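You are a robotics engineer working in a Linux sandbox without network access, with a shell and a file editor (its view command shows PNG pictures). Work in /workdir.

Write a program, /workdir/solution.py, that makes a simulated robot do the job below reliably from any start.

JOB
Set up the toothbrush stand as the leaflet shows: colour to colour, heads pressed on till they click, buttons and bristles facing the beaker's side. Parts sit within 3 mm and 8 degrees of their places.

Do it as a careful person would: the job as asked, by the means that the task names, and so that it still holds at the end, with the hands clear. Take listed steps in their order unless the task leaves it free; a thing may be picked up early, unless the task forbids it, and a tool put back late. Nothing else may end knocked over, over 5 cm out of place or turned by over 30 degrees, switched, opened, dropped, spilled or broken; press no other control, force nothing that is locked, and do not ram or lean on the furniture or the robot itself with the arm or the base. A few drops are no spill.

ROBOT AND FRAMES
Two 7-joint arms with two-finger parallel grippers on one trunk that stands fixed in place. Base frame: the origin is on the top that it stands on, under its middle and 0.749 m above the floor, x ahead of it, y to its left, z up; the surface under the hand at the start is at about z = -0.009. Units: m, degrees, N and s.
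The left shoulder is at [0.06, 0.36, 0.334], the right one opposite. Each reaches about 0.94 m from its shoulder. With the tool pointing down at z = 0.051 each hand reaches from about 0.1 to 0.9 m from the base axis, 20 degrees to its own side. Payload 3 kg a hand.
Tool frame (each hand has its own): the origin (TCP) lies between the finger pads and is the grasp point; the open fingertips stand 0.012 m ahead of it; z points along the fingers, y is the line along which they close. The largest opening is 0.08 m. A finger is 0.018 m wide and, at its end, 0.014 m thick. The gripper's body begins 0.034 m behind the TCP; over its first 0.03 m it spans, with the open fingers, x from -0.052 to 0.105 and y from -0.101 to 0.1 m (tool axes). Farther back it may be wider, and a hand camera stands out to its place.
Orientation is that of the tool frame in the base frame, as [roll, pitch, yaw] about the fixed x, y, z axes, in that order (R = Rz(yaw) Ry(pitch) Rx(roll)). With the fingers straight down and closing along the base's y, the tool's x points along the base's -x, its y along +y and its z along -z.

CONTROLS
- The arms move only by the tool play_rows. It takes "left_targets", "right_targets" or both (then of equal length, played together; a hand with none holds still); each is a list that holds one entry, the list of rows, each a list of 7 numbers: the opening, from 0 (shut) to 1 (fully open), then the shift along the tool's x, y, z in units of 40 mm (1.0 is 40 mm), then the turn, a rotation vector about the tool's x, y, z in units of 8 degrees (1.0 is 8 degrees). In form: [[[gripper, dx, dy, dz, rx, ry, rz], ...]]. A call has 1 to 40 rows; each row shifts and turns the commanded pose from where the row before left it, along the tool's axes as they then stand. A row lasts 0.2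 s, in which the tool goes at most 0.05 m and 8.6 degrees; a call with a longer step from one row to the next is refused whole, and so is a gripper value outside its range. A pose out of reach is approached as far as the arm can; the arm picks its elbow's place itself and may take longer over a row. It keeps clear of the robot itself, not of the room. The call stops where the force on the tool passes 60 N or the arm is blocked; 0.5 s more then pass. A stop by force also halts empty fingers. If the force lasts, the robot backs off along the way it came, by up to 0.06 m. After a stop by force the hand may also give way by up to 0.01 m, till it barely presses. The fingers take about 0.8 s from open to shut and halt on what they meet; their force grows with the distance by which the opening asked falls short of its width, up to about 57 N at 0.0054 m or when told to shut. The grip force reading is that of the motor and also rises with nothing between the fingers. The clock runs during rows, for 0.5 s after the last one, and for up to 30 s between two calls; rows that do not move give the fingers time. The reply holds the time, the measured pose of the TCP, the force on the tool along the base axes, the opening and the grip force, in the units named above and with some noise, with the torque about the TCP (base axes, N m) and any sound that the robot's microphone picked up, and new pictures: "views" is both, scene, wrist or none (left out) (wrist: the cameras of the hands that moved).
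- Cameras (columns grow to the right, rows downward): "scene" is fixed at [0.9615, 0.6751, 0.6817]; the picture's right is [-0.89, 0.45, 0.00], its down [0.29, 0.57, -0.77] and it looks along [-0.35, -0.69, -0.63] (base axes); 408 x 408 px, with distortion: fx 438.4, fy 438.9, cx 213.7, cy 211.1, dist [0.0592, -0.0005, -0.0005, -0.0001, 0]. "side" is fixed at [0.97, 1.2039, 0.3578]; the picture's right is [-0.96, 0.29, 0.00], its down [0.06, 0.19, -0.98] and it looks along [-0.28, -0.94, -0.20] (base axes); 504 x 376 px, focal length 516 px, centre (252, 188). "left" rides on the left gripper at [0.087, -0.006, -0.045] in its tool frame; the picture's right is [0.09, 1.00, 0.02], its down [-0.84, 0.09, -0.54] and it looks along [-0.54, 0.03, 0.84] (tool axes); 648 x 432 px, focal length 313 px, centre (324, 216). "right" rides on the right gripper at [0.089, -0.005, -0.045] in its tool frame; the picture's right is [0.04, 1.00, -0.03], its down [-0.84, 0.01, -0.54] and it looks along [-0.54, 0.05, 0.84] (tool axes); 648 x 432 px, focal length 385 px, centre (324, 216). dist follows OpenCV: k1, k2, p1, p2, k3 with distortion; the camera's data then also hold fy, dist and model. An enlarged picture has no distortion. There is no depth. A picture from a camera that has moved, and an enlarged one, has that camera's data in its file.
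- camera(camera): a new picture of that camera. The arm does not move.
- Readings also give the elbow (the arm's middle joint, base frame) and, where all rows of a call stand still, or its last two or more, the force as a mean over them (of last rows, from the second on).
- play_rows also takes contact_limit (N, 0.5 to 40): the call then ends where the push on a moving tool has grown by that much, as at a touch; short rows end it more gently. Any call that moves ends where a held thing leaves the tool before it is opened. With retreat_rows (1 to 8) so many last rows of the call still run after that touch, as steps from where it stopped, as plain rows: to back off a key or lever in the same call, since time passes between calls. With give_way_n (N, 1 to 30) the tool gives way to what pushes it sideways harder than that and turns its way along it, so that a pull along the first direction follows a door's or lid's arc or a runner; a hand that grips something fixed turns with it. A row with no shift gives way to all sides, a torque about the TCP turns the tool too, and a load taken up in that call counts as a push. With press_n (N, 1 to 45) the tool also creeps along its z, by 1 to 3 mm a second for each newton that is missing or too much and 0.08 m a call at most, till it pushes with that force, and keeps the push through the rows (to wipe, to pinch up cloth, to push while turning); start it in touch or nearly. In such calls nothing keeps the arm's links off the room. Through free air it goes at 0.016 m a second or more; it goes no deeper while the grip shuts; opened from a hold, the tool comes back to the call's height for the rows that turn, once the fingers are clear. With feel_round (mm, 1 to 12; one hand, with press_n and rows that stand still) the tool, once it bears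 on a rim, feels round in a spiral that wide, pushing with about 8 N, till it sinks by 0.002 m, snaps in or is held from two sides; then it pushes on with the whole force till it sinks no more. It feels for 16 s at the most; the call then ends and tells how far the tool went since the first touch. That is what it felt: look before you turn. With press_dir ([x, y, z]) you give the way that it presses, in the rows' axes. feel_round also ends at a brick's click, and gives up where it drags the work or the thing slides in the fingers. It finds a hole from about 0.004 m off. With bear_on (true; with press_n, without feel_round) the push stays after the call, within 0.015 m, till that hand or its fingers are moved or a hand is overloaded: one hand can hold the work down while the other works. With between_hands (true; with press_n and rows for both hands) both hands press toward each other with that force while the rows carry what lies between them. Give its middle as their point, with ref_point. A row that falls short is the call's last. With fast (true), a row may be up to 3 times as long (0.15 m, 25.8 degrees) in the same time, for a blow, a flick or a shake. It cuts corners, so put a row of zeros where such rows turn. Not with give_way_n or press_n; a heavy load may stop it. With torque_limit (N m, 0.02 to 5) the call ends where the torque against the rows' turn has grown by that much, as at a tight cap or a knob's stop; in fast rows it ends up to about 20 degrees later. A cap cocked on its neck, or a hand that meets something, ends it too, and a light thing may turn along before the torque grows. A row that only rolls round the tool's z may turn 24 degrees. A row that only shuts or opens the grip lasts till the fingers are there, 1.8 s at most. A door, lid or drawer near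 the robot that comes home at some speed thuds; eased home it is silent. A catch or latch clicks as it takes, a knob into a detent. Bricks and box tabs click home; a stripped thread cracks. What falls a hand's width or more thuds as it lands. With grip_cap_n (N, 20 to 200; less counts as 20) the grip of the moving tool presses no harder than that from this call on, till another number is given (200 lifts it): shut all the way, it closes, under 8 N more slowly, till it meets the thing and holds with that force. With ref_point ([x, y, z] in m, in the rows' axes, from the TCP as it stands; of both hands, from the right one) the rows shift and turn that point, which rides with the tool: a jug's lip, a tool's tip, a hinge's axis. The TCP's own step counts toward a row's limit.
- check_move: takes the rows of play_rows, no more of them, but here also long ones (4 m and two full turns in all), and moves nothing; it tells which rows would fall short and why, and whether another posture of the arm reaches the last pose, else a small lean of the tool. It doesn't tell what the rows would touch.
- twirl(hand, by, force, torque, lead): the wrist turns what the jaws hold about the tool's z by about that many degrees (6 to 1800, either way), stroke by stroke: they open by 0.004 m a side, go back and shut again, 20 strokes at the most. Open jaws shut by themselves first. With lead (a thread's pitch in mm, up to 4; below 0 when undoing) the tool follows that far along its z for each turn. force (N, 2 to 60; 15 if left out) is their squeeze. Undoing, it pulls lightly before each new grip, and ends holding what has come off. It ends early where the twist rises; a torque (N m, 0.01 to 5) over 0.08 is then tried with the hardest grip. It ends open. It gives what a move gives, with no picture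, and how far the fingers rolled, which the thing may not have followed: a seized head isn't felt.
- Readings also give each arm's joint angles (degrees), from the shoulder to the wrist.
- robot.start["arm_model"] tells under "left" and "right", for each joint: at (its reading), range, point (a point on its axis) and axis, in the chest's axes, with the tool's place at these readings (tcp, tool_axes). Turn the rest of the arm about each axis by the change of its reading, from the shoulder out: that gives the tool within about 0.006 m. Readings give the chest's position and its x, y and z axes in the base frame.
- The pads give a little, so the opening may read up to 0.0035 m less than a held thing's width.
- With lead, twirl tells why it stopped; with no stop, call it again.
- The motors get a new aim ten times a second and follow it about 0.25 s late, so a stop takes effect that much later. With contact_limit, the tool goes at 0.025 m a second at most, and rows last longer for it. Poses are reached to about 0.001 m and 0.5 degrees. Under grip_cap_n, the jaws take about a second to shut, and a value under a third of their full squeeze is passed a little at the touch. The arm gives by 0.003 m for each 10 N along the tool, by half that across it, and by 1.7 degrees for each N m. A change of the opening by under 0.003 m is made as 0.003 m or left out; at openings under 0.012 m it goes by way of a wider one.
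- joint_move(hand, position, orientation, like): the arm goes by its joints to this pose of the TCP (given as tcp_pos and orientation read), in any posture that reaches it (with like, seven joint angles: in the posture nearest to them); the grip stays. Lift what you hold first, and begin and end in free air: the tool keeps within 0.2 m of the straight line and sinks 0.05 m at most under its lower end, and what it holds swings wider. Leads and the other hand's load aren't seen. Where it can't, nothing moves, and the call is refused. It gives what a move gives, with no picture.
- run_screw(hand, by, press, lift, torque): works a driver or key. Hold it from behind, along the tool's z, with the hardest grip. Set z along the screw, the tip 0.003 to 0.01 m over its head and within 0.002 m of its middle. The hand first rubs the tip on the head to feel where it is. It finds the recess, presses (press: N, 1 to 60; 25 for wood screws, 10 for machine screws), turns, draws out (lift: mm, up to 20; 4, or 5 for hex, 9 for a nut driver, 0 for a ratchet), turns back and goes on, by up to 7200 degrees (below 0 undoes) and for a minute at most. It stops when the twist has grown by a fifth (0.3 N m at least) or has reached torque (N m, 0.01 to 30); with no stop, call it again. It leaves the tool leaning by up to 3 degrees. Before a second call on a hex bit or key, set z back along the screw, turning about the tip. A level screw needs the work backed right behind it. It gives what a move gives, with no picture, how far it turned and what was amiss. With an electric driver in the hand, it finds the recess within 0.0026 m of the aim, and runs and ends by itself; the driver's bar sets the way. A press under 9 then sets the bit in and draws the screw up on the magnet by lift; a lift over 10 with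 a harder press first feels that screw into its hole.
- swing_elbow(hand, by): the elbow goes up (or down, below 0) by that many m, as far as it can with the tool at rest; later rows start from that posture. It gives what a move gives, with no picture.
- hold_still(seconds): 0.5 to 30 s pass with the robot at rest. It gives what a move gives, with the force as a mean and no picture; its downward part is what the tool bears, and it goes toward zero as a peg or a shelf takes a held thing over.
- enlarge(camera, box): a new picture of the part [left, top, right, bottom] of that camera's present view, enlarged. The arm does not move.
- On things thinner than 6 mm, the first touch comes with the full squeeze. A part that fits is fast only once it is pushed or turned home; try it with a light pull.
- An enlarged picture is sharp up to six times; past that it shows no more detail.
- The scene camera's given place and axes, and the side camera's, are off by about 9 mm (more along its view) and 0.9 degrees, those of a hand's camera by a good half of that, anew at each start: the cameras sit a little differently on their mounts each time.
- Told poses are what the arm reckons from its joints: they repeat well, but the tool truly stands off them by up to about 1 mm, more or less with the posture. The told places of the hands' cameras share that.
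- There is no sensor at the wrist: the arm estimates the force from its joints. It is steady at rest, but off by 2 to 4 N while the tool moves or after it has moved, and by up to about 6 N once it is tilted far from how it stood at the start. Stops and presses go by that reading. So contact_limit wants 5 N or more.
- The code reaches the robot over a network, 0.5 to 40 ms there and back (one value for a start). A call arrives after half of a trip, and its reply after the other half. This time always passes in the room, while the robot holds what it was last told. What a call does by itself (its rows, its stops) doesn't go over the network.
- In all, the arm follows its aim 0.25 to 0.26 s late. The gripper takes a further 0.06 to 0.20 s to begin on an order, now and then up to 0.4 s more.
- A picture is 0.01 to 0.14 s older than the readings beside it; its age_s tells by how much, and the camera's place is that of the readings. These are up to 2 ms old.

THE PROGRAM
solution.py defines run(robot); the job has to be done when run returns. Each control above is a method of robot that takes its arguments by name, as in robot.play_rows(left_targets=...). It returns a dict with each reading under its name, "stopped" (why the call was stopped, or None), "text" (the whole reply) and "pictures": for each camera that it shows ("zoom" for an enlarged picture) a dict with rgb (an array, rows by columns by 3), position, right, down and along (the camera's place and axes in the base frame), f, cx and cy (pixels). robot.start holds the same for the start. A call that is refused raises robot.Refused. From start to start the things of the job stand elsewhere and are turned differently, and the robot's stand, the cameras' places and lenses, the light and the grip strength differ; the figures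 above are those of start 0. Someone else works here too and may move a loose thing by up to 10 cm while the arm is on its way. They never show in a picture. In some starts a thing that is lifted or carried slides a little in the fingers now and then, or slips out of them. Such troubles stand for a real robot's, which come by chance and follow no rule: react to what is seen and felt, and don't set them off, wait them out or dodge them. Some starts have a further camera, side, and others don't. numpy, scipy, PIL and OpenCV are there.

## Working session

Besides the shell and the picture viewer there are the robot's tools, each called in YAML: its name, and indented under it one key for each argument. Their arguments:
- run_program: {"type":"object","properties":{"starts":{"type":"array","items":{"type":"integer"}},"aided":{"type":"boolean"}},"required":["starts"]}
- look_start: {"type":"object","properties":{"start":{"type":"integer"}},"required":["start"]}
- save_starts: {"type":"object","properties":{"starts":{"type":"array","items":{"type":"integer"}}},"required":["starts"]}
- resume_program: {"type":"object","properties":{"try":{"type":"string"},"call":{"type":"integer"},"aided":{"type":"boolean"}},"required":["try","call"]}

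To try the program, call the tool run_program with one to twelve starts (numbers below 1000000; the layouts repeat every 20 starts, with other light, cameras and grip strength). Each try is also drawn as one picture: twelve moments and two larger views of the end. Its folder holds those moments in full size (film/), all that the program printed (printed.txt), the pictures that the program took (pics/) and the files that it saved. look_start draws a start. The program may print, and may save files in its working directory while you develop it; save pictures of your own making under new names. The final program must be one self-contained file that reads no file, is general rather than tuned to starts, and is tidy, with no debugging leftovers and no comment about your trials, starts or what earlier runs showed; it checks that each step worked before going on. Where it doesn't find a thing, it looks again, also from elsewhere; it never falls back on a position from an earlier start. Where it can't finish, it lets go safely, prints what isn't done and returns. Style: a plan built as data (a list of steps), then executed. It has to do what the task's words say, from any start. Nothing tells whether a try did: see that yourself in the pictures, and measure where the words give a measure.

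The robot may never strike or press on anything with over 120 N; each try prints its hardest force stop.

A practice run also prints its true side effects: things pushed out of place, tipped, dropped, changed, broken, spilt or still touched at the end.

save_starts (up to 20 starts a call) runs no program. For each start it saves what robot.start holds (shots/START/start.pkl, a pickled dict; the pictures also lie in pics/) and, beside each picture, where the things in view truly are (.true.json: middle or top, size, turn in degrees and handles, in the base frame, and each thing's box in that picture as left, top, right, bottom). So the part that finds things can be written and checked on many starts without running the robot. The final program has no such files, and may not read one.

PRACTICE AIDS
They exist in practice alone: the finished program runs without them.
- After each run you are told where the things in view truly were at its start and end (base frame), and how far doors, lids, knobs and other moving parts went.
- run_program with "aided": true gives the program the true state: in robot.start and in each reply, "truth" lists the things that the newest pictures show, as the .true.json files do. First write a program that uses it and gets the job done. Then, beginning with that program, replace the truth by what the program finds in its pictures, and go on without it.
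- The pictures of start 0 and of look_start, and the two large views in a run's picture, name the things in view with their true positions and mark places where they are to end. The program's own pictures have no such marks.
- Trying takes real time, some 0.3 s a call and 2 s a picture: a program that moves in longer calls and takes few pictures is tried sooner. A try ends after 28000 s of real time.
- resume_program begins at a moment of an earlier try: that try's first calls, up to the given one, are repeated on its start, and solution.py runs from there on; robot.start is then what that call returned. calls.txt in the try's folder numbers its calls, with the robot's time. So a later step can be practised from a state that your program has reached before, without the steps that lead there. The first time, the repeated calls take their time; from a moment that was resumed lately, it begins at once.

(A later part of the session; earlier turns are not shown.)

```bash
cd /workdir && cat src/50_plan.py; cat dev/harness.py
```

```text
# ---------------------------------------------------------------- grasps and routes

Grasp = namedtuple("Grasp", "cost hand part hold opening")

# The turns about its axis after which a part looks the same, and the force to hold it with.
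SYMMETRY = {"handle": 360, "ring": 15, "head": 360, "beaker": 15, "tube": 180}
SQUEEZE = {"handle": 200, "ring": 200, "head": 200, "beaker": 22, "tube": 20}


def gaps(poses, points, boxes):
    """For each tool pose, how far the nearest point stays from the boxes; below zero if it is inside."""
    reach = np.abs(boxes).max() + 0.06
    points = points[np.all((points > poses[:, :3, 3].min(0) - reach) & (points < poses[:, :3, 3].max(0) + reach), 1)]
    middle, half = np.mean(boxes, 1)[..., None], np.diff(boxes, axis=1)[:, 0, :, None] / 2
    low, high = np.min(boxes, (0, 1)) - 0.04, np.max(boxes, (0, 1)) + 0.04
    found = []
    for pose in poses:
        local = (points - pose[:3, 3]) @ pose[:3, :3]
        local = local[np.all((local > low) & (local < high), 1)].T.copy()
        found.append((np.abs(local - middle) - half).max(1).min(initial=0.04))
    return np.array(found)


def crowding(gap, wanted, least):
    """The cost of a gap: nothing from the wanted width on, endless under the least."""
    return np.where(gap < least, np.inf, 4 * (np.maximum(wanted - gap, 0) / (wanted - least)) ** 2)


class Planner:
    """Chooses grasps, places, viewpoints and routes that keep the arms clear of the scene."""

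    def __init__(self, scene, hands):
        self.scene, self.hands = scene, hands

    def arm_gaps(self, hand, poses):
        """How far the wrist and forearm stay from the table and the things on it."""
        wrist, forearm = hand.posture(poses)[:2]
        tree = cKDTree(np.r_[self.scene.things(hand.load), self.scene.ledges()][::3])
        return np.min([tree.query(wrist)[0] - 0.08, tree.query(wrist - 0.14 * forearm)[0] - 0.08,
                       wrist[:, 2] - self.scene.table - 0.08], 0)

    def arm_cost(self, hand, poses):
        strain = hand.strain(poses)
        return np.where(strain > 1.1, np.inf, 1.5 * strain ** 2) + crowding(self.arm_gaps(hand, poses), 0.025, 0.0)

    def room_cost(self, poses, opening, things):
        """The cost of the hand's nearness to things, ledges and the ground."""
        boxes = hand_boxes(opening)
        corners = np.concatenate([corners_of(box) for box in boxes[6:]])
        corners = np.array([carry(pose, corners) for pose in poses])
        return (crowding(gaps(poses, things, boxes), 8 * MM, 1.2 * MM)
                + crowding(gaps(poses, self.scene.ledges(), boxes), 3 * MM, -2.5 * MM)
                + crowding((corners[..., 2] - self.scene.ground(corners)).min(1), 9 * MM, 2 * MM))

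    def holds(self, part):
        """Ways to hold a part: triples (cost, the tool's pose in the part's frame, opening)."""
        scale, kind = self.scene.scale, part.kind
        if part.tilt() > 45:
            top = heading(part.pose[2, :2])
            heights = {"handle": (70, 95), "ring": (4.5,), "head": (46,), "beaker": (50,), "tube": (55, 95)}[kind]
            options = [(abs(lean - 65) / 25, z * scale, top + flip, 0, lean * sign)
                       for z in heights for lean in (45, 55, 65, 72, 80, 90) for flip, sign in ((0, 1), (180, -1))]
        else:
            z = {"handle": 147 * scale - 30 * MM, "ring": 4.5 * scale, "head": 56.4 * scale - 7 * MM,
                 "beaker": 60 * scale, "tube": 124 * scale - 20 * MM}[kind]
            leans = {"ring": (0, -12, 12, -24, 24, -35, 35), "beaker": (0, -12, 12), "tube": (0, -15, 15)}.get(kind, (0,))
            slants = [(0, lean) for lean in leans] + [(-4 * MM, 0), (4 * MM, 0)] * (kind in STATIONS)
            options = [(abs(lean) / 20 + abs(x) * 150 + (kind == "handle") * abs(np.sin(np.radians(2 * a))), z, a, x, lean)
                       for a in range(0, 360, 90 if kind == "tube" else 15) for x, lean in slants]
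        skin, found = part.shape.skin * scale, []
        for cost, z, a, x, lean in options:
            hold = shift(z=z) @ turn(z=a) @ shift(x) @ turn(y=lean) @ TOOL_DOWN
            local = carry(inverse(hold), skin)
            passed = local[(np.abs(local[:, 0]) < 11 * MM) & (local[:, 2] < 13 * MM)]
            opening = min(2 * np.abs(passed[:, 1]).max() + 7 * MM, FULL_OPENING)
            boxes = hand_boxes(opening)
            tips = carry(part.pose @ hold, np.r_[corners_of(boxes[0]), corners_of(boxes[3])])
            rise = self.scene.skin(part)[:, 2].min() + 1.2 * MM - tips[:, 2].min()
            hold = shift(*max(rise, 0) * part.pose[2, :3]) @ hold
            if self.thickness(part, inverse(hold)) > 0 and gaps(hold[None], skin, boxes[6:])[0] > 2 * MM:
                found.append((cost, hold, opening))
        return found

    def thickness(self, part, held):
        """How thick a part is between the pads."""
        local = carry(held, part.shape.skin * self.scene.scale)
        between = local[(np.abs(local[:, 0]) < 8 * MM) & (np.abs(local[:, 2] - 3.5 * MM) < 8 * MM), 1]
        return np.ptp(between) if len(between) else 0.0

    def seats(self, part):
        return np.array([self.scene.seat(part) @ turn(z=a) for a in range(0, 360, SYMMETRY[part.kind])])

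    def spots(self, part):
        """Poses in which a part could be stood on the bare table, well away from everything."""
        spots = self.scene.spots
        room = cKDTree(np.r_[self.scene.things(part), carry(self.scene.stand, self.scene.top)][:, :2]).query(spots[:, :2])[0]
        return np.reshape([shift(*spot) @ turn(z=a) for spot in spots[room > 0.11] for a in range(0, 360, 30)], (-1, 4, 4))

    def goal(self, hand, part, hold, opening, goals):
        """The easiest of the goals for a part held in that way, with its cost."""
        poses = goals @ hold
        way = 2 * distance(goals[:, :3, 3], part.pose[:3, 3])
        way += np.abs(hand.posture(poses)[3] - hand.posture(part.pose @ hold)[3]) / 400
        best = np.argsort(way + 1.5 * hand.strain(poses) ** 2)[:40]
        carrier = self.scene.parts.get(("handle", part.colour)), self.scene.parts.get(("ring", part.colour))
        things = self.scene.things(part, *[other for other in carrier if other and other.seated])
        cost = way[best] + self.arm_cost(hand, poses[best]) + self.room_cost(poses[best], opening, things)
        return cost.min(), goals[best[np.argmin(cost)]]

    def grasp(self, part, goals, hands=None, without=None):
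        """The best way to take a part to one of the goals, or None."""
        holds = self.holds(part)
        if not holds or not len(goals):
            return None
        things = self.scene.things(part, without)
        things = things[distance(things, part.pose[:3, 3]) < 0.4]
        poses = np.array([part.pose @ hold for _, hold, _ in holds])
        room = [cost + self.room_cost(pose[None], opening, things)[0] for pose, (cost, _, opening) in zip(poses, holds)]
        sight = gaps(poses @ shift(z=0.008) @ turn(y=-37), things, MM * np.array([[(-1, -1, -140), (1, 1, -15)]]))
        room = np.array(room) + 1.5 * ramp(sight, 0.012, 0.002)
        options = []
        for hand in hands or self.hands:
            costs = room + self.arm_cost(hand, poses) + 3 * max(0.0, -hand.side * part.pose[1, 3])
            if hands:
                costs += [np.linalg.norm(turn_of(inverse(hand.aim) @ pose)) > 10 for pose in poses]
            options += [Grasp(cost, hand, part, *hold[1:]) for cost, hold in zip(costs, holds)]
        best = None
        for option in sorted(options, key=lambda option: option.cost):
            if option.cost >= (best.cost - 0.6 if best else np.inf):
                break
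            cost, goal = self.goal(option.hand, part, option.hold, option.opening, goals)
            route = [shift(z=z) @ pose @ option.hold for pose in (part.pose, goal) for z in (0.15, 0, 0.15)]
            if option.cost + cost < (best.cost if best else np.inf) and option.hand.reaches(*route):
                best = option._replace(cost=option.cost + cost)
        return best

    def route(self, hand, target):
        """A way to the target that rises just high enough to clear everything."""
        boxes = hand_boxes(max(hand.width, hand.opening))
        if hand.load:
            skin = self.scene.skin(hand.load, hand.held)
            boxes = np.r_[boxes, [[skin.min(0), skin.max(0)]]]
        points = np.r_[self.scene.things(hand.load), self.scene.ledges()]
        for level in max(hand.aim[2, 3], target[2, 3]) + np.arange(0, 0.4, 0.025):
            ends = [shift(z=level - pose[2, 3]) @ pose for pose in (hand.aim, target)]
            across = np.array([pose for pose in hand.path(ends, 0.03) if pose[2, 3] > level - 1e-4])
            lowest = min(carry(pose, corners_of(box))[:, 2].min() for pose in across[::2] for box in boxes)
            if min(gaps(across, points, boxes).min(), lowest - self.scene.table) > 0.025 and self.arm_gaps(hand, across).min() > 0:
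                break
        return ends[0], ends[0], ends[1], ends[1], target


import pickle, time, traceback
np.set_printoptions(precision=1,suppress=True,linewidth=170)
_LOG=open('log.txt','w'); _R=[]
def note(*a):
    print('[%d p%d]'%(_R[0].calls,_R[0].pics) if _R else '',*a,file=_LOG,flush=True)
    if a and a[0] in('STEP','SETBACK','look','pick') or str(a[0]).startswith('in hand'): _compare(a[0])
_NAMES={'handle':'toothbrush handle','ring':'marker ring','head':'brush head','beaker':'rinsing beaker','tube':'travel toothpaste'}
_J=[]; _SAID={}
def _compare(tag):
    T=_R[0].truth; j=_J[0]
    if not T or not j.scene or tag in('STEP','pick'): return
    for t in T:
        ks=[p for p in j.scene.known() if _NAMES[p.kind]==t['name']]
        if t['name'] not in _NAMES.values(): continue
        d=min([distance(j.scene.middle(p),t['centre']) for p in ks]+[9])
        key=tuple(np.round(t['centre'],2))
        if d>.004 and key not in _SAID: _SAID[key]=1; print('      TRUTH off by %d:'%(d*1e3),t['name'],t['centre'],t['yaw'],t['tilt'],file=_LOG,flush=True)
class _Robot:
    def __init__(s,r): s.r=r; s.start=r.start; s.Refused=r.Refused; s.calls=0; s.pics=0; s.truth=None; s.aided='truth' in r.start; s.views=[]
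    def __getattr__(s,n):
        def f(**k):
            s.calls+=1; rep=getattr(s.r,n)(**k)
            if rep.get('pictures'): s.pics+=1; s.truth=rep.get('truth')
            if rep.get('heard'): note('heard',rep['heard'])
            return rep
        return f
_init=Job.__init__
def _init2(self,robot): _init(self,robot); _J.append(self)
Job.__init__=_init2
_pic=Hand.picture
def _pic2(self,*a):
    v=_pic(self,*a); j=_J[0]
    _R[0].views.append(dict(n=_R[0].pics,hand=self.name,told=v.told,cor=self.correction,f=v.f,centre=v.centre,fingers=v.fingers,pose=self.pose,width=self.width,held=self.held if self.load else None,load=(self.load.kind,self.load.colour) if self.load else None,truth=_R[0].truth,
        parts={k:(p.pose,p.seated,p.hue) for k,p in j.parts.items()},stand=j.scene.stand if j.scene else None))
    return v
Hand.picture=_pic2
_run=run
def run(robot):
    r=_Robot(robot); _R.append(r); t0=time.process_time()
    try: _run(r)
    except Exception: note(traceback.format_exc()); raise
    finally:
        j=_J[0]; end=[]
        if r.aided:
            for cam in('scene','left','right'): end.append(robot.camera(camera=cam)['truth'])
        note('END cpu %.0f'%(time.process_time()-t0),[str(p) for p in j.parts.values() if not p.seated])
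        pickle.dump(dict(views=r.views,end=end,start=robot.start.get('truth'),hands=[dict(mount=h.mount,shoulder=h.shoulder,correction=h.correction,f=h.f) for h in j.hands],scene={k:v for k,v in vars(j.scene).items() if k!='parts'} if j.scene else None),open('data.pkl','wb'))
```

```bash
cd /workdir && cat src/60_job.py
```

```text
# ---------------------------------------------------------------- the job

Step = namedtuple("Step", "action kind colour", defaults=(None, None))

PLAN = ([Step("measure_stand"), Step("survey")]
        + [Step("fit", "handle", colour) for colour in COLOURS] + [Step("inspect", "handle")]
        + [Step("fit", "ring", colour) for colour in COLOURS]
        + [Step("fit", "head", colour) for colour in COLOURS]
        + [Step("fit", "beaker"), Step("fit", "tube"), Step("inspect")])
ATTEMPTS = 9

# Viewpoints: the bearing from the arm's own direction, the dip below the level and the distance.
STAND_VIEWS = ((80, 55, 0.34), (20, 85, 0.5), (-50, 50, 0.42), (-110, 55, 0.34), (0, 62, 0.28))
SEARCH_VIEWS = ((-165, 58, 0.42), (-80, 58, 0.42), (70, 58, 0.42), (-5, 70, 0.42))
HOVER = 0.06


class Job:
    """Carries out the plan's steps."""

    def __init__(self, robot):
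        self.hands = [Hand(robot, "left"), Hand(robot, "right")]
        self.parts = {(step.kind, step.colour): Part(step.kind, step.colour) for step in PLAN if step.action == "fit"}
        self.scene = self.planner = self.working = None
        self.overviews, self.finished, self.searches = [], set(), 0

    # Moving about

    def travel(self, hand, target):
        if self.planner:
            hand.move(*self.planner.route(hand, target))
        else:
            level = max(hand.aim[2, 3], target[2, 3], 0.3)
            hand.move(*[shift(z=level - pose[2, 3]) @ pose for pose in (hand.aim, target)], target)

    def park(self, hand):
        place = shift(0.42, 0.47 * hand.side, 0.43) @ TOOL_DOWN
        if distance(hand.aim[:3, 3], place[:3, 3]) > 0.01:
            self.travel(hand, place)

    def use(self, hand):
        """Makes room for one hand to work."""
        for other in self.hands:
            if other is not hand:
                self.park(other)

    def nearest_hand(self, place):
        return min(self.hands, key=lambda hand: abs(distance(hand.shoulder[:2], place[:2]) - 0.45))

    def face(self, hand, target, bearing, dip, reach):
        """Points the camera at a target from about that side, as far as the arm finds it easy."""
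        changes = grid(range(-180, 180, 15), (-15, -8, 0, 8, 15), (0, 0.06, 0.12))
        poses = np.array([hand.facing(target, reach + r, bearing + b, dip + d) for b, d, r in changes])
        cost = np.abs(changes) @ (1 / 40, 1 / 15, 10) + 3 * hand.strain(poses) ** 2 + 50 * (poses[:, 2, 3] < 0.2)
        if self.planner:
            cost += 50 * (self.planner.arm_gaps(hand, poses) < 0.02)
        for pose in poses[np.argsort(cost)[:40]]:
            clear = not self.scene or gaps(pose[None], self.scene.things(), hand_boxes(FULL_OPENING))[0] > 0.03
            if clear and hand.reaches(pose):
                hand.opening = FULL_OPENING
                return self.travel(hand, pose)
        raise Setback(f"the {hand.name} arm finds no viewpoint")

    def look_round(self, hand, target, viewpoints, *framing):
        self.use(hand)
        views = []
        for bearing, dip, reach in viewpoints:
            self.face(hand, target, heading(target - hand.shoulder) + bearing * hand.side, dip, reach)
            views.append(hand.picture(*framing))
        return views

    # Finding things

    def measure_stand(self, step, attempt):
        """Finds the stand, and uses it to learn the parts' size and how the cameras sit."""
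        self.overviews = []
        for hand in self.hands:
            place = np.array([0.46 + 0.05 * (attempt % 3 - (attempt > 0)), 0.24 * hand.side, 0])
            self.travel(hand, hand.facing(place, 0.56, -12 * attempt * hand.side, 82))
            self.overviews.append(hand.picture())
        found = find_stand(self.overviews, 0.022)
        if not found:
            raise Setback("the stand is not in sight")
        (stand, scale), sightings, touches = found, [], []
        for hand in self.hands:
            viewpoints = [(bearing + 7 * attempt, dip, reach) for bearing, dip, reach in STAND_VIEWS]
            views = self.look_round(hand, stand[:3, 3], viewpoints, carry(stand, border(*STAND_HALF) * scale), 0.02)
            sightings.append(sight_stand(views, stand, scale))
            if len(sightings[-1]) < 4:
                raise Setback("the stand is not seen clearly")
            stand, scale, _ = calibrate(sightings, touches, stand, scale)
            touches.append(self.touch(hand, carry(stand, np.array([25, 5, 0]) * scale)))
        stand, scale, corrections = calibrate(sightings, touches, stand, scale)
        for hand, correction, pairs, overview in zip(self.hands, corrections, sightings, self.overviews):
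            hand.correction = correction
            for view in [overview] + [view for view, _ in pairs]:
                view.pose = view.told @ correction
        self.scene = Scene(self.parts, stand, scale, [view for pairs in sightings for view, _ in pairs] + self.overviews)
        self.scene.find_furniture(self.overviews)
        self.planner = Planner(self.scene, self.hands)

    def touch(self, hand, place):
        """The height at which the fingertips meet a surface."""
        hand.opening = 0.004
        pose = shift(*place + FINGERTIP * UP) @ TOOL_DOWN
        hand.move(shift(z=0.2) @ pose, shift(z=0.01) @ pose)
        for _ in range(3):
            if 0 < hand.feel(shift(z=-0.012) @ pose, 0.002) < 0.016:
                height = hand.pose[2, 3] - FINGERTIP
                hand.move(shift(z=0.2) @ pose)
                return height
        raise Setback("the stand's top is not felt where it was seen")

    def search(self, place, variant=0):
        hand = self.nearest_hand(place)
        target = np.r_[place[:2], self.scene.table + 0.03]
        viewpoints = [(bearing + wrap(35 * variant, 90), dip, reach) for bearing, dip, reach in SEARCH_VIEWS]
        views = self.look_round(hand, target, viewpoints)
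        if len(self.overviews) < 10:
            self.overviews += views
            for view in self.overviews:
                view.hide(np.zeros((0, 3)))
            self.scene.find_furniture(self.overviews)
        self.scene.search(views, target, hand.picture)

    def survey(self, step, attempt):
        """Looks over both sides of the stand."""
        for side in (-1, 1):
            beside = carry(self.scene.stand, (0, 0.28 * side, 0))
            self.search(min([tray[:3, 3] for tray in self.scene.trays if distance(tray[:3, 3], beside) < 0.25] or [beside],
                            key=lambda place: distance(place, beside)), attempt)

    def look_for(self, part):
        """Searches where the part was last seen, then all over the table."""
        places = [carry(self.scene.stand, (x, y, 0)) for x, y in ((0, 0.3), (0, -0.3), (0, 0))]
        if part.last is not None:
            places = [part.last] + sorted(places, key=lambda place: distance(place, part.last))
        for place in places:
            self.searches += 1
            self.search(place, self.searches)
            if part.pose is not None:
                return
        raise Setback(f"the {part} is not found")

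    def look_at(self, hand, part, spread):
        """Measures a part from where the hand is; returns how well it is seen."""
        view = hand.picture(self.scene.skin(part), 0.012)
        self.scene.cover([view], part)
        pose, share = self.scene.fit(part, part.pose, [view], spread, 0.002, 8)
        likeness = self.scene.likeness(part, pose, [view])
        note("look", part, "%.2f %.2f" % (share, likeness), (pose[:3, 3] - part.pose[:3, 3]) * 1e3, turn_of(inverse(part.pose) @ pose))
        if share < 0.5 or likeness < 0.1:
            part.lose()
            raise Setback(f"the {part} is not where it was")
        part.pose = pose

    # Handling

    def pick(self, grasp, goals):
        """Takes hold of a part after a last look at it, and lifts it."""
        _, hand, part, hold, opening = grasp
        self.use(hand)
        lean = 4 if part.tilt() > 3 or part.kind == "ring" else 0.5
        for _ in range(3):
            hand.opening = opening
            self.travel(hand, part.pose @ hold @ shift(z=-HOVER))
            before = self.scene.skin(part)
            self.look_at(hand, part, [0.002, 0.002, 0.001, lean, lean, 6 if SYMMETRY[part.kind] > 90 else 0.01])
            self.scene.settle(part)
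            grasp = self.planner.grasp(part, goals, [hand])
            if not grasp:
                raise Setback(f"there is no room to take the {part}")
            _, _, _, hold, opening = grasp
            if np.linalg.norm(turn_of(inverse(hand.aim) @ part.pose @ hold)) < 20:
                break
        pose = part.pose @ hold
        note("pick", part, hand.name, "%.1f" % grasp.cost, pose[:3, 3] * 1e3, turn_of(pose @ TOOL_DOWN), "open %.1f" % (opening * 1e3))
        hand.opening = opening
        hand.move(pose @ shift(z=-HOVER), pose @ shift(z=-0.045), step=0.008)
        short = hand.feel(pose, 0.005)
        if short > 2.5 * MM and hand.feel(pose) > 2.5 * MM:
            raise Setback(f"something is in the way of the {part}")
        if short:
            hand.move(hand.aim @ shift(z=-0.7 * MM))
        hand.set_jaws(0, grip_cap_n=SQUEEZE[part.kind])
        hand.load, hand.held, hand.release = part, inverse(hand.pose) @ part.pose, opening
        hand.held = shift(y=-(hand.held @ hold)[1, 3]) @ hand.held
        note("gripped %.1f of %.1f" % (hand.width * 1e3, self.planner.thickness(part, hand.held) * 1e3), short)
        if abs(hand.width + 1.3 * MM - self.planner.thickness(part, hand.held)) > 3.5 * MM:
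            self.let_go(hand)
            raise Setback(f"the {part} is not between the fingers")
        hand.move(shift(z=0.03) @ hand.aim, step=0.01)

    def let_go(self, hand):
        hand.load.pose = hand.pose @ hand.held
        hand.set_jaws(hand.release)
        hand.load = None
        hand.move(hand.aim @ shift(z=-HOVER), step=0.015)

    def look_in_hand(self, hand, *framed):
        """Measures how the part sits in the fingers; returns the view."""
        part = hand.load
        part.pose = hand.pose @ hand.held
        view = hand.picture(np.concatenate([self.scene.skin(part), *framed]), 0.012)
        spread = [0.0015, 0.0005, 0.002, 1.5, 3, 3 if SYMMETRY[part.kind] > 90 else 0.01]
        pose, share = self.scene.fit(part, part.pose, [view], spread, 0.003, 10, hand.pose @ shift(z=0.005))
        change = inverse(hand.pose) @ pose @ inverse(hand.held)
        note("in hand %.2f" % share, change[:3, 3] * 1e3, turn_of(change), "w %.1f" % (hand.width * 1e3))
        if share < 0.4:
            raise Setback(f"the {part} is not seen in the fingers")
        part.pose, hand.held = pose, inverse(hand.pose) @ pose
        return view

    def look_at_seat(self, view, part):
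        """Measures the stand or the handle that is to take a part, in the same view as the part."""
        scene = self.scene
        if part.kind in STATIONS:
            handle = self.parts["handle", part.colour]
            scene.cover([view], handle)
            pose, share = scene.fit(handle, handle.pose, [view], [0.001, 0.001, 0.0004, 0.1, 0.1, 0.1], 0.002, 4)
            note("  handle %.2f" % share, (pose[:3, 3] - handle.pose[:3, 3]) * 1e3)
            if share > 0.45:
                handle.pose = pose
        else:
            view.hide(scene.things())
            pose, share = fit_stand(view, scene.stand, scene.scale, [0.001, 0.001, 1e-5, 1e-3, 1e-3, 0.2], 0.002, 0)
            note("  stand %.2f" % share, (pose[:3, 3] - scene.stand[:3, 3]) * 1e3)
            if share > 0.5:
                scene.stand = pose

    def lower_into_seat(self, hand):
        """Lines the held part up with its seat and lowers it till it rests there."""
        part, scene = hand.load, self.scene
        travel = (147 - STATIONS[part.kind] if part.kind in STATIONS else DEPTHS[part.kind]) * scene.scale
        entered = travel - 3 * MM if part.kind == "head" else 2.5 * MM
        goal = self.planner.goal(hand, part, inverse(hand.held), hand.release, self.planner.seats(part))[1]
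        spin = inverse(scene.seat(part)) @ goal

        def over(height, aside=(0, 0)):
            return shift(*aside, height) @ upright(scene.seat(part)) @ spin @ inverse(hand.held)

        self.travel(hand, over(travel + 0.02))
        for aside in MM * np.array([(0, 0), (0, 0), (1.5, 0), (-1.5, 0), (0, 1.5), (0, -1.5)]):
            mouth = carry(scene.seat(part), circle(0.02 if part.kind in STATIONS else 0.05, -0.015))
            self.look_at_seat(self.look_in_hand(hand, mouth), part)
            hand.move(over(travel + 0.016, aside), over(travel + 0.005, aside), step=0.005)
            for _ in range(2):
                hand.feel(over(-0.008, aside))
                offset = inverse(scene.seat(part)) @ hand.pose @ hand.held
                note("  lowered", offset[:3, 3] * 1e3, hand.force)
                if offset[2, 3] < entered:
                    return
            hand.move(over(travel + 0.02), step=0.006)
        raise Setback(f"the {part} does not go into its place")

    def press_home(self, hand):
        """Presses a head on till it clicks."""
        heard = ""
        for force, seconds in ((20, 2), (33, 1.6), (45, 2.4)):
            heard = hand.press(force, seconds)
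            if heard:
                break
        for _ in range(0 if heard else 3):
            if not heard and hand.force[2] < 52:
                hand.play(hand.path([hand.aim @ shift(z=0.002)] * 3, 0.001))
                heard = hand.reply.get("heard")
        hand.press(2, 1.6)
        note("  pressed", force, heard, (inverse(self.scene.seat(hand.load)) @ hand.pose @ hand.held)[:3, 3] * 1e3)

    def set_down(self, hand):
        """Stands the held part on a bare place of the table."""
        part = hand.load
        part.pose = hand.pose @ hand.held
        goal = self.planner.goal(hand, part, inverse(hand.held), hand.release, self.planner.spots(part))[1]
        self.travel(hand, shift(z=0.03) @ goal @ inverse(hand.held))
        try:
            self.look_in_hand(hand)
        finally:
            hand.move(shift(z=0.01) @ goal @ inverse(hand.held), step=0.008)
            hand.feel(shift(z=-0.006) @ goal @ inverse(hand.held), 0.002)
            self.let_go(hand)

    def misfit(self, part):
        """How far a part is from its seat, as a share of what is allowed."""
        offset = inverse(self.scene.seat(part)) @ part.pose
        miss = distance(self.scene.middle(part), self.scene.middle(part, self.scene.seat(part)))
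        spin = wrap(heading((inverse(self.scene.stand) @ part.pose)[:3, 0]), SYMMETRY[part.kind])
        note("misfit", part, offset[:3, 3] * 1e3, "%.1f %.1f" % (spin, part.tilt()))
        return max(miss / (3 * MM), part.tilt() / 8, abs(spin) / 8 * (SYMMETRY[part.kind] > 90))

    # The steps

    def fit(self, step, attempt):
        """Puts a part in its place."""
        part = self.parts[step.kind, step.colour]
        for missing in [other for other in self.parts.values() if other.kind == part.kind and other.pose is None]:
            if missing.pose is None and (missing is part or not attempt):
                self.look_for(missing)
        if part.kind == "head":
            self.choose_head(part)
        grasp = part.tilt() <= 45 and self.planner.grasp(part, self.planner.seats(part))
        if not grasp:
            return self.make_ready(part)
        hand = grasp.hand
        self.pick(grasp, self.planner.seats(part))
        self.lower_into_seat(hand)
        if part.kind == "head":
            self.press_home(hand)
        self.let_go(hand)
        part.pose = upright(part.pose)
        self.look_at(hand, part, [0.001, 0.001, 0.001, 0.5, 0.5, 4])
        part.seated = self.misfit(part) < 0.9
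        if not part.seated:
            raise Setback(f"the {part} does not sit right")

    def choose_head(self, part):
        """The heads are all alike: makes the easiest one this step's part."""
        loose = [other for other in self.scene.known() if other.kind == "head" and not other.seated and other.tilt() <= 45]
        grasps = [self.planner.grasp(other, self.planner.seats(part)) for other in loose]
        if any(grasps):
            part.swap(min(filter(None, grasps), key=lambda grasp: grasp.cost).part)

    def make_ready(self, part):
        """Stands a lying part up, or takes away a neighbour that leaves no room for the hand."""
        lying = part.tilt() > 45
        goals = self.planner.spots(part) if lying else self.planner.seats(part)
        near = sorted((other for other in self.scene.known(part) if not other.seated),
                      key=lambda other: distance(self.scene.skin(other), self.scene.middle(part)).min())[:5]
        near = itertools.chain([part] * lying, (other for other in near if self.planner.grasp(part, goals, without=other)), near)
        for other in near:
            spots = self.planner.spots(other)
            grasp = self.planner.grasp(other, spots)
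            if grasp:
                note("setting aside", other)
                self.pick(grasp, spots)
                self.set_down(grasp.hand)
                other.pose = upright(other.pose)
                return self.look_at(grasp.hand, other, [0.002, 0.002, 0.001, 0.5, 0.5, 8])
        raise Setback(f"there is no way to take the {part}")

    def inspect(self, step, attempt):
        """Looks at the stand from the front and checks every part that has been put in."""
        scene = self.scene
        target = scene.on_stand((-20, 0, 80))
        hand = self.nearest_hand(target)
        self.use(hand)
        seated = [part for part in scene.known() if part.seated]
        views = []
        for bearing in (150, 210):
            self.face(hand, target, heading(scene.stand[:3, 0]) + bearing, 48, 0.28)
            views.append(hand.picture(np.concatenate([scene.skin(part) for part in seated]), 0.01))
        for part in seated:
            scene.cover(views, part)
            showing = scene.shown(part, part.pose, views)
            if showing:
                quality, pose = scene.examine(part, part.pose, showing)
                note("inspect", part, "%.2f" % quality, (pose[:3, 3] - part.pose[:3, 3]) * 1e3, turn_of(inverse(part.pose) @ pose))

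    def recover(self):
        """Frees both hands and lifts them clear."""
        for hand in self.hands:
            if hand.load:
                hand.set_jaws(0)
                if hand.width < 2.5 * MM:
                    hand.load.pose = hand.pose @ hand.held
                    hand.load.lose()
                    hand.load = None
            if hand.aim[2, 3] < 0.2:
                hand.move(shift(z=HOVER) @ hand.aim, step=0.015)
            if hand.load:
                self.set_down(hand)

    def done(self, step):
        return self.parts[step.kind, step.colour].seated if step.action == "fit" else step in self.finished

    def possible(self, step):
        before = {"ring": "handle", "head": "ring"}.get(step.kind)
        return step is PLAN[0] or self.scene and (not before or self.parts[before, step.colour].seated)

    def execute(self, plan):
        """Always works at the first step that is not done; returns those that could not be done."""
        attempts = Counter()
        while True:
            open_steps = [step for step in plan if not self.done(step)]
            step = next((s for s in open_steps if attempts[s] < ATTEMPTS and self.possible(s)), None)
            if step is None:
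                return open_steps
            note("STEP", *step, attempts[step], self.hands[0].reply["clock"], self.hands[1].reply["clock"])
            try:
                getattr(self, step.action)(step, attempts[step])
                self.finished.add(step)
            except Setback as setback:
                print(f"Setback: {setback}.")
                note("SETBACK", setback)
                with suppress(Setback):
                    self.recover()
            attempts[step] += 1


def run(robot):
    job = Job(robot)
    undone = job.execute(PLAN)
    for hand in job.hands:
        with suppress(Setback):
            job.park(hand)
    for step in undone:
        print("Not done:", *filter(None, step))
    if not undone:
        print("The toothbrush stand is set up.")
```

```bash
cd /workdir && ls runs | tail -5; cat runs/012_start20/log.txt | cut -c1-200
```

```text
010_start20
011_start20
012_start20
012_start22
012_start25
[0 p0] STEP measure_stand None None 0 0.0 0.0
[20 p7] calibration [5] 0.4 [] [537.9  -4.4  21.3]
[39 p12] calibration [5, 5] 0.39 [np.float64(0.021500000000000002)] [537.7  -4.1  21.1]
[42 p12] calibration [5, 5] 0.39 [np.float64(0.021500000000000002), np.float64(0.021500000000000002)] [537.7  -4.1  21.4]
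[42 p12] tray 0.7586466073989868 0.9908675799086758
[42 p12] tray 0.6462900042533875 0.821917808219178
[42 p12] STEP survey None None 0 38.0 65.6
[54 p16] tray 0.7099112868309021 0.9690402476780186
[54 p16] tray 0.6809568405151367 0.7151664611590629
[54 p16]   handle (teal) 1.10 0.86 [ 537.7 -341.8   -4.2] 1.0
[54 p16]   handle (orange) 1.13 0.87 [ 545.2 -243.3   -4.1] 1.0
[54 p16]   handle (purple) 0.85 0.79 [ 479.9 -232.8   -3.9] 1.0
[54 p16]   handle (yellow) 1.05 0.89 [ 482.3 -284.1   -3.3] 1.0
[54 p16]   tube 0.35 0.06 [500.7  -1.3  -6.6] 1.0
[54 p16]   tube 0.29 0.05 [531.1  -7.2  -7. ] 1.0
[54 p16]   tube 0.29 0.08 [520.6  -4.7  -7.3] 1.0
[54 p16]   tube 0.29 0.11 [518.5 -66.9  -2.9] 1.0
[54 p16]   tube 0.29 0.02 [551.5 -14.5  -7.1] 1.0
[54 p16]   beaker 0.88 0.93 [ 636.  -293.7   -4.2] 1.0
[54 p16]   head (teal) 0.48 0.23 [ 485.8 -127.1   -3.4] 1.0
[54 p16]   head (teal) 0.45 0.13 [ 283.4 -292.8   -3.5] 1.0
[54 p16]   head (teal) 0.39 0.09 [ 681.7 -307.9   -5.4] 1.0
[54 p16]   head (teal) 0.34 0.06 [ 479.3 -269.2   -5.3] 1.0
[54 p16]   head (teal) 0.34 0.18 [ 662.8 -316.2   -3.7] 1.0
[54 p16]   ring (orange) 0.50 0.15 [726.   -3.7  -4.2] 1.0
[54 p16]   ring (yellow) 0.50 0.15 [726.   -3.7  -4.2] 1.0
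[54 p16]   tube 0.46 0.09 [428.7 -17.5  33.7] 0.07
[54 p16]   tube 0.45 0.01 [417.   14.6   7.4] 0.05
[54 p16]   tube 0.44 -0.02 [655.6  10.5  13.5] -0.07
[54 p16]   head (teal) 0.71 0.43 [ 709.5 -139.4   13.4] -0.19
[55 p17]      closer -0.03 [ 714.6 -140.5   18.1] -0.2
[55 p17]   head (teal) 0.65 0.39 [ 700.3 -282.2    2.2] 0.0
[56 p18]      closer -0.01 [ 703.9 -284.1    5. ] -0.06
[56 p18]   head (teal) 0.64 0.34 [ 709.9 -126.7   13.7] -0.23
[56 p18]   head (teal) 0.64 0.38 [ 708.6 -155.6   13.6] -0.23
[57 p19]      closer -0.03 [ 708.  -155.3   13.4] -0.25
[57 p19]   head (teal) 0.64 0.03 [ 426.7 -161.9    4.6] 0.07
[57 p19]   ring (orange) 0.93 0.49 [ 499.3 -105.4   22.2] 0.99
[58 p20]      closer 0.38 [ 500.1 -106.    22.2] 0.99
[58 p20]   ring (orange) 0.81 0.44 [498.3 -50.6  31.8] -0.11
[59 p21]      closer 0.15 [493.7 -48.5  35.9] -0.2
[59 p21]   ring (orange) 0.70 0.41 [504.  -40.4  20.4] 0.99
[60 p22]      closer 0.31 [498.1 -41.8  19.6] 0.97
[60 p22]   ring (orange) 0.65 0.48 [490.7  14.5  29.3] 0.03
[61 p23]      closer 0.29 [490.8  13.5  30.2] 0.02
[61 p23]   ring (orange) 0.64 0.40 [ 498.  -121.2   33. ] -0.07
[62 p24]      closer 0.47 [ 494.9 -117.5   37.3] -0.04
[62 p24]   ring (yellow) 0.93 0.49 [ 499.3 -105.4   22.2] 0.99
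[63 p25]      closer 0.43 [ 499.7 -106.1   22.5] 1.0
[63 p25]   ring (yellow) 0.81 0.44 [498.3 -50.6  31.8] -0.11
[64 p26]      closer 0.17 [493.9 -48.1  34.9] -0.22
[64 p26]   ring (yellow) 0.70 0.41 [504.  -40.4  20.4] 0.99
[65 p27]      closer 0.34 [498.2 -41.7  19.5] 0.96
[65 p27]   ring (yellow) 0.65 0.48 [490.7  14.5  29.3] 0.03
[66 p28]      closer 0.30 [490.7  13.4  30.4] 0.01
[66 p28]   ring (yellow) 0.64 0.40 [ 498.  -121.2   33. ] -0.07
[67 p29]      closer 0.47 [ 495.  -117.4   36.9] -0.04
[80 p33] tray 0.9061841368675232 0.888402625820569
[80 p33] tray 0.6651898622512817 0.718266253869969
[80 p33]   tube 0.69 0.87 [477.3 278.   -3. ] 1.0
[80 p33]   head (teal) 1.07 0.81 [566.1 283.2  -3.5] 1.0
[81 p34]      closer 0.84 [565.4 283.1  -2.6] 1.0
[81 p34]   head (orange) 1.05 0.81 [532.1 209.3  -3.7] 1.0
[82 p35]      closer 0.81 [531.5 209.7  -2.6] 1.0
[82 p35]   head (purple) 1.02 0.80 [555.7 320.4  -3.7] 1.0
[83 p36]      closer 0.70 [555.1 320.   -2.3] 1.0
[83 p36]   head (yellow) 0.99 0.82 [564.3 230.   -3.8] 1.0
[84 p37]      closer 0.87 [563.7 230.2  -3.6] 1.0
[84 p37]   ring (teal) 1.25 0.97 [622. 266.  -5.] 1.0
[85 p38]      closer 0.92 [622.6 266.   -4.9] 1.0
[85 p38]   ring (orange) 1.30 0.90 [705.4 288.7  -8.8] 1.0
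[86 p39]      closer 0.85 [704.1 289.   -6.6] 1.0
[86 p39]   ring (purple) 1.33 0.90 [661.4 318.8  -5. ] 1.0
[87 p40]      closer 0.85 [661.7 318.8  -4.9] 1.0
[87 p40]   ring (yellow) 1.20 0.82 [593.6 402.7  -9.6] 1.0
[88 p41]      closer 0.84 [593.6 402.4  -7.5] 1.0
[88 p41] STEP fit handle teal 0 125.0 104.2
[92 p42] look handle (teal) 0.91 0.89 [-1.2 -0.2  0.5] [-0.1 -0.1  2. ]
[93 p42] pick handle (teal) right 2.0 [ 536.8 -341.5  123.1] [  0.    0.  -20.4] open 29.2
[96 p42] gripped 20.6 of 21.4 0.0
[99 p43] in hand 0.73 [-0.7 -0.8  0.5] [-0.4  0.3 -0.4] w 20.6
[99 p43]   stand 1.00 [-0.3  0.8 -0. ]
[101 p43]   lowered [ 0.9 -0.7  0.3] [0.8 0.9 1.2]
[104 p44] look handle (teal) 0.89 1.04 [ 0.2 -0.6  0.1] [-0.6 -0.1  0.2]
[104 p44] misfit handle (teal) [ 1.1 -1.3  0.5] 0.4 0.7
[104 p44] STEP fit handle orange 0 131.3 156.5
[107 p45] look handle (orange) 0.94 1.13 [-1.1  0.3  0.6] [-0.  -0.   0.6]
[108 p45] pick handle (orange) right 1.1 [ 544.2 -242.9  123.3] [  0.    0.  -20.6] open 29.2
[111 p45] gripped 20.6 of 22.2 0.0
[114 p46] in hand 0.80 [-1.  -0.5  1.1] [-0.5 -2.9 -6.8] w 20.6
[114 p46]   stand 0.97 [ 0.1 -0.7 -0. ]
[116 p46]   lowered [ 0.8  0.5 20.8] [-0.4  1.2  0.2]
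[117 p46]   lowered [ 0.4  0.2 20.8] [-0.7  1.7  0. ]
[119 p47] in hand 0.75 [-0.3 -0.3 -0.3] [-0.1 -0.6  1. ] w 20.6
[119 p47]   stand 0.97 [ 0.1  0.2 -0. ]
[121 p47]   lowered [ 0.2  0.9 21.2] [0.  0.9 0.5]
[122 p47]   lowered [ 0.4  1.2 21.2] [-0.1  0.7  1.3]
[124 p48] in hand 0.74 [-0.4 -0.   0.6] [-0.1  1.2  0.3] w 20.6
      TRUTH off by 4: toothbrush handle [0.496, -0.041, 0.12] 85.0 4
[124 p48]   stand 0.98 [-0. -0. -0.]
[126 p48]   lowered [ 2.2  0.2 20.8] [-0.1  1.4  2.5]
[127 p48]   lowered [ 2.2  0.2 20.8] [0.3 1.5 2.1]
[129 p49] in hand 0.73 [-1.  -0.   0.3] [ 0.1  1.3 -1.2] w 20.6
[129 p49]   stand 0.99 [ 0.1  0.2 -0. ]
[131 p49]   lowered [-0.5 -0.4 20.4] [0.6 0.3 1.5]
[132 p49]   lowered [-0.  -0.  20.3] [0.9 1.1 1.2]
[134 p50] in hand 0.74 [ 0.3  0.4 -0.2] [-0.  -1.  -0.1] w 20.6
[134 p50]   stand 0.99 [-0.1 -0.2 -0. ]
[136 p50]   lowered [ 1.2  2.2 20.4] [0.8 2.  1.7]
[137 p50]   lowered [ 1.1  1.9 20.4] [0.3 2.5 0.5]
[139 p51] in hand 0.72 [-1.5 -0.2  1.1] [-0.1  1.6 -1.7] w 20.6
[139 p51]   stand 0.99 [ 0.2  0.2 -0. ]
[141 p51]   lowered [ 0.4 -1.4 19.5] [0.2 0.9 0.6]
[142 p51]   lowered [ 0.2 -1.8 19.5] [1.  1.6 1.5]
[143 p51] SETBACK the handle (orange) does not go into its place
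[147 p52] in hand 0.92 [ 2.9  0.2 -1.9] [0.3 2.2 7.9] w 20.6
      TRUTH off by 5: toothbrush handle [0.322, 0.246, 0.102] 110.0 1
[151 p52] STEP fit handle orange 1 131.3 225.8
[155 p53] look handle (orange) 0.94 1.10 [-0.3 -2.   0.2] [-0.6  0.1 -0.1]
[156 p53] pick handle (orange) right 1.6 [320.5 250.  119.1] [  0.    0.  119.6] open 29.2
[159 p53] gripped 20.6 of 22.2 0.0
[162 p54] in hand 0.78 [-2.4 -0.6  0.6] [-0.7 -1.9 -5.6] w 20.6
[162 p54]   stand 0.99 [ 0.2  0.1 -0. ]
[164 p54]   lowered [ 0.9 -0.2 20.9] [ 1.1  1.7 -0.2]
[165 p54]   lowered [ 1.  -0.3 21. ] [ 1.   0.8 -0.5]
[167 p55] in hand 0.74 [-1.1 -0.2  0.7] [-0.1 -0.1 -0.8] w 20.6
[167 p55]   stand 0.99 [-0.1 -0.  -0. ]
[169 p55]   lowered [ 0.2 -0.6 20.4] [0.  1.5 0.5]
[170 p55]   lowered [ 0.3 -1.  20.4] [0.7 1.2 1.2]
[172 p56] in hand 0.72 [-0.6  0.1  0.2] [ 0.   0.3 -1.2] w 20.6
[172 p56]   stand 0.98 [-0.  -0.1 -0. ]
[174 p56]   lowered [ 2.6 -0.5 20.2] [ 1.5  1.3 -0.4]
[175 p56]   lowered [ 1.9 -0.2 20.2] [1.3 2.2 1.4]
[177 p57] in hand 0.70 [-0.9 -0.2  0.9] [ 0.1  1.  -1. ] w 20.6
[177 p57]   stand 1.00 [ 0.2 -0.2 -0. ]
[179 p57]   lowered [-1.1 -0.9 19.3] [1.5 0.4 0.3]
[180 p57]   lowered [-1.4 -0.9 19.3] [0.9 0.6 0.9]
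[182 p58] in hand 0.73 [ 0.3  0.1 -0.7] [-0.2 -0.6  1.4] w 20.6
[182 p58]   stand 0.99 [-0.1  0.2 -0. ]
[184 p58]   lowered [ 1.5  2.2 19.8] [1.  1.2 0.6]
[185 p58]   lowered [ 0.6  1.8 19.8] [-0.1  1.5 -0.3]
[187 p59] in hand 0.72 [-1.1 -0.   0.7] [-0.   1.5 -1.3] w 20.6
[187 p59]   stand 1.00 [-0.1 -0.  -0. ]
[189 p59]   lowered [ 0.6 -1.  19.4] [1.3 1.6 0.9]
[190 p59]   lowered [ 0.9 -0.8 19.4] [0.9 1.2 0.6]
[191 p59] SETBACK the handle (orange) does not go into its place
[195 p60] in hand 0.92 [ 3.8  0.7 -2.1] [0.3 1.6 8.1] w 20.6
      TRUTH off by 5: toothbrush handle [0.322, 0.245, 0.101] 110.0 1
[199 p60] STEP fit handle orange 2 131.3 291.0
[203 p61] look handle (orange) 0.93 1.01 [ 0.  -0.5  0.7] [-0.4 -0.2 -0.3]
[204 p61] pick handle (orange) right 1.6 [319.9 250.4 119.1] [  0.    0.  119.5] open 29.2
[207 p61] gripped 20.6 of 22.2 0.0
[210 p62] in hand 0.76 [-2.2 -0.7  1. ] [-0.4 -2.2 -6.2] w 20.6
[210 p62]   stand 1.00 [ 0.1 -0.  -0. ]
[212 p62]   lowered [-0.3  0.4 20.4] [0.2 1.8 0.4]
[213 p62]   lowered [-0.3  0.1 20.5] [ 0.3  1.8 -0.2]
[215 p63] in hand 0.73 [-1.  -0.1  0.6] [-0.1  0.5 -0.4] w 20.6
[215 p63]   stand 0.99 [-0.  0. -0.]
[217 p63]   lowered [ 0.5  0.1 20.2] [0.7 1.6 0.4]
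[218 p63]   lowered [ 0.1 -0.3 20.1] [0.9 1.2 0.7]
[220 p64] in hand 0.72 [-0.5 -0.1  0.1] [-0.   0.1 -0.3] w 20.6
[220 p64]   stand 1.00 [-0.1  0.2 -0. ]
[222 p64]   lowered [ 1.  -0.4 20.1] [0.6 0.1 0.7]
[223 p64]   lowered [ 1.2 -0.1 20.1] [1.5 0.4 1.7]
[225 p65] in hand 0.71 [-0.8 -0.1  0.6] [ 0.   0.7 -1.1] w 20.6
[225 p65]   stand 1.00 [ 0.2  0.  -0. ]
[227 p65]   lowered [-0.8  0.3 19.7] [0.4 0.9 1.2]
[228 p65]   lowered [-0.9  0.4 19.6] [1.  2.  0.4]
[230 p66] in hand 0.68 [-0.5  0.3  0.2] [-0.2  0.3  0.4] w 20.6
[230 p66]   stand 0.99 [-0.3 -0.1 -0. ]
[232 p66]   lowered [-0.   1.1 19.1] [1.5 1.  1.7]
[233 p66]   lowered [ 0.2  1.2 19.1] [1.2 1.6 0.9]
[235 p67] in hand 0.71 [ 0.  -0.2  0. ] [ 0.1  0.8 -1. ] w 20.6
[235 p67]   stand 0.98 [-0.1 -0.1 -0. ]
[237 p67]   lowered [ 0.2 -1.4 19.2] [0.8 1.7 0.7]
[238 p67]   lowered [-0.2 -1.7 19.1] [1.1 1.1 1. ]
[239 p67] SETBACK the handle (orange) does not go into its place
[243 p68] in hand 0.94 [ 3.2  0.4 -2.3] [0.3 2.2 8.1] w 20.6
[247 p68] STEP fit handle orange 3 131.3 355.8
[251 p69] look handle (orange) 0.92 1.10 [ 0.2 -0.3  0.3] [-0.3  0.2 -0.6]
[252 p69] pick handle (orange) right 1.6 [320.  250.7 119.1] [  0.    0.  119.2] open 29.2
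[255 p69] gripped 20.7 of 22.2 0.0
[258 p70] in hand 0.72 [-1.3 -0.8  1.8] [-0.4 -3.9 -4.6] w 20.3
[258 p70]   stand 0.99 [ 0.1  0.2 -0. ]
[260 p70]   lowered [ 0.6  1.4 21.4] [0.2 1.6 1.3]
[261 p70]   lowered [ 0.8  1.9 21.6] [-0.2  0.8  0.8]
[263 p71] in hand 0.67 [-1.3  0.3  1. ] [ 0.1  0.9 -3. ] w 20.3
[263 p71]   stand 0.99 [-0.1 -0.3 -0. ]
[265 p71]   lowered [ 0.1  0.3 20.5] [0.2 0.7 1.9]
[266 p71]   lowered [ 0.3  0.3 20.5] [0.2 0.9 1.1]
[268 p72] in hand 0.68 [ 0.3  0.4 -0.2] [ 0.3  3.4 10.9] w 20.3
[268 p72]   stand 1.00 [ 0.   0.4 -0. ]
[270 p72]   lowered [ 1.3  0.7 -0.4] [-1.1  1.2  0.7]
[273 p73] look handle (orange) 0.83 1.17 [-0.4 -1.2  0.2] [-0.4 -0.1 -0.6]
[273 p73] misfit handle (orange) [ 0.9 -0.4 -0.1] -0.5 0.4
[273 p73] STEP fit handle purple 0 131.3 389.3
[277 p74] look handle (purple) 0.90 0.92 [0.8 0.2 0.5] [-0.2  0.1  1.3]
[278 p74] pick handle (purple) right 1.4 [ 480.8 -232.7  123.4] [  0.    0.  146.6] open 29.2
[281 p74] gripped 20.7 of 22.2 0.0
[284 p75] in hand 0.73 [-1.2 -0.9  1.1] [-0.2  0.2 -0.5] w 20.7
[284 p75]   stand 0.99 [ 0.4  0.3 -0. ]
[286 p75]   lowered [ 1.   1.7 -0.1] [0.7 1.3 1.2]
[289 p76] look handle (purple) 0.87 0.90 [-0.6 -1.7  0.3] [-0.2 -0.1  0.3]
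[289 p76] misfit handle (purple) [0.3 0.1 0.1] 0.1 0.3
[289 p76] STEP fit handle yellow 0 131.3 412.2
[292 p77] look handle (yellow) 0.90 1.22 [1.7 0.1 0.6] [ 0.1  0.3 -0.6]
[293 p77] pick handle (yellow) right 2.7 [ 484.2 -283.6  124.1] [  0.    0.  145.2] open 32.4
[296 p77] gripped 23.8 of 24.6 0.0
[299 p78] in hand 0.88 [-1.4 -1.1  1.4] [-0.4  0.1 -0.4] w 23.8
[299 p78]   stand 0.99 [-0.3 -1.   0. ]
[301 p78]   lowered [0.7 0.  0.3] [0.1 1.4 1.1]
[304 p79] look handle (yellow) 0.83 1.03 [-1.5 -0.5 -0. ] [0.  0.2 0.9]
[304 p79] misfit handle (yellow) [-0.8 -0.4  0.3] 0.7 0.2
[304 p79] STEP inspect handle None 0 131.3 436.9
[310 p81] inspect handle (teal) 0.84 [-0.7  0.6 -1.3] [ 0.5 -0.4 -0.6]
[310 p81] inspect handle (orange) 0.84 [-0.6  0.1 -0.9] [ 0.2 -0.4 -1.3]
[310 p81] inspect handle (purple) 0.82 [-1.5  0.1 -1.6] [-0.  -0.3 -0.6]
[310 p81] inspect handle (yellow) 0.86 [-0.1  1.3 -1.9] [-0.1 -0.6 -0.8]
[310 p81] STEP fit ring teal 0 131.3 446.4
[333 p81] Traceback (most recent call last):
  File "solution.py", line 1592, in run
    try: _run(r)
         ~~~~^^^
  File "solution.py", line 1543, in run
    undone = job.execute(PLAN)
  File "solution.py", line 1531, in execute
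    getattr(self, step.action)(step, attempts[step])
    ~~~~~~~~~~~~~~~~~~~~~~~~~~^^^^^^^^^^^^^^^^^^^^^^
  File "solution.py", line 1444, in fit
    return self.make_ready(part)
           ~~~~~~~~~~~~~~~^^^^^^
  File "solution.py", line 1470, in make_ready
    near = itertools.chain([part] * lying, (other for other in near if self.planner.grasp(part, goals, without=other)), near)
                           ~~~~~~~^~~~~~~
TypeError: can't multiply sequence by non-int of type 'numpy.bool'

[333 p81] END cpu 34 ['ring (teal)', 'ring (orange)', 'ring (purple)', 'ring (yellow)', 'head (teal)', 'head (orange)', 'head (purple)', 'head (yellow)', 'beaker', 'tube']
```

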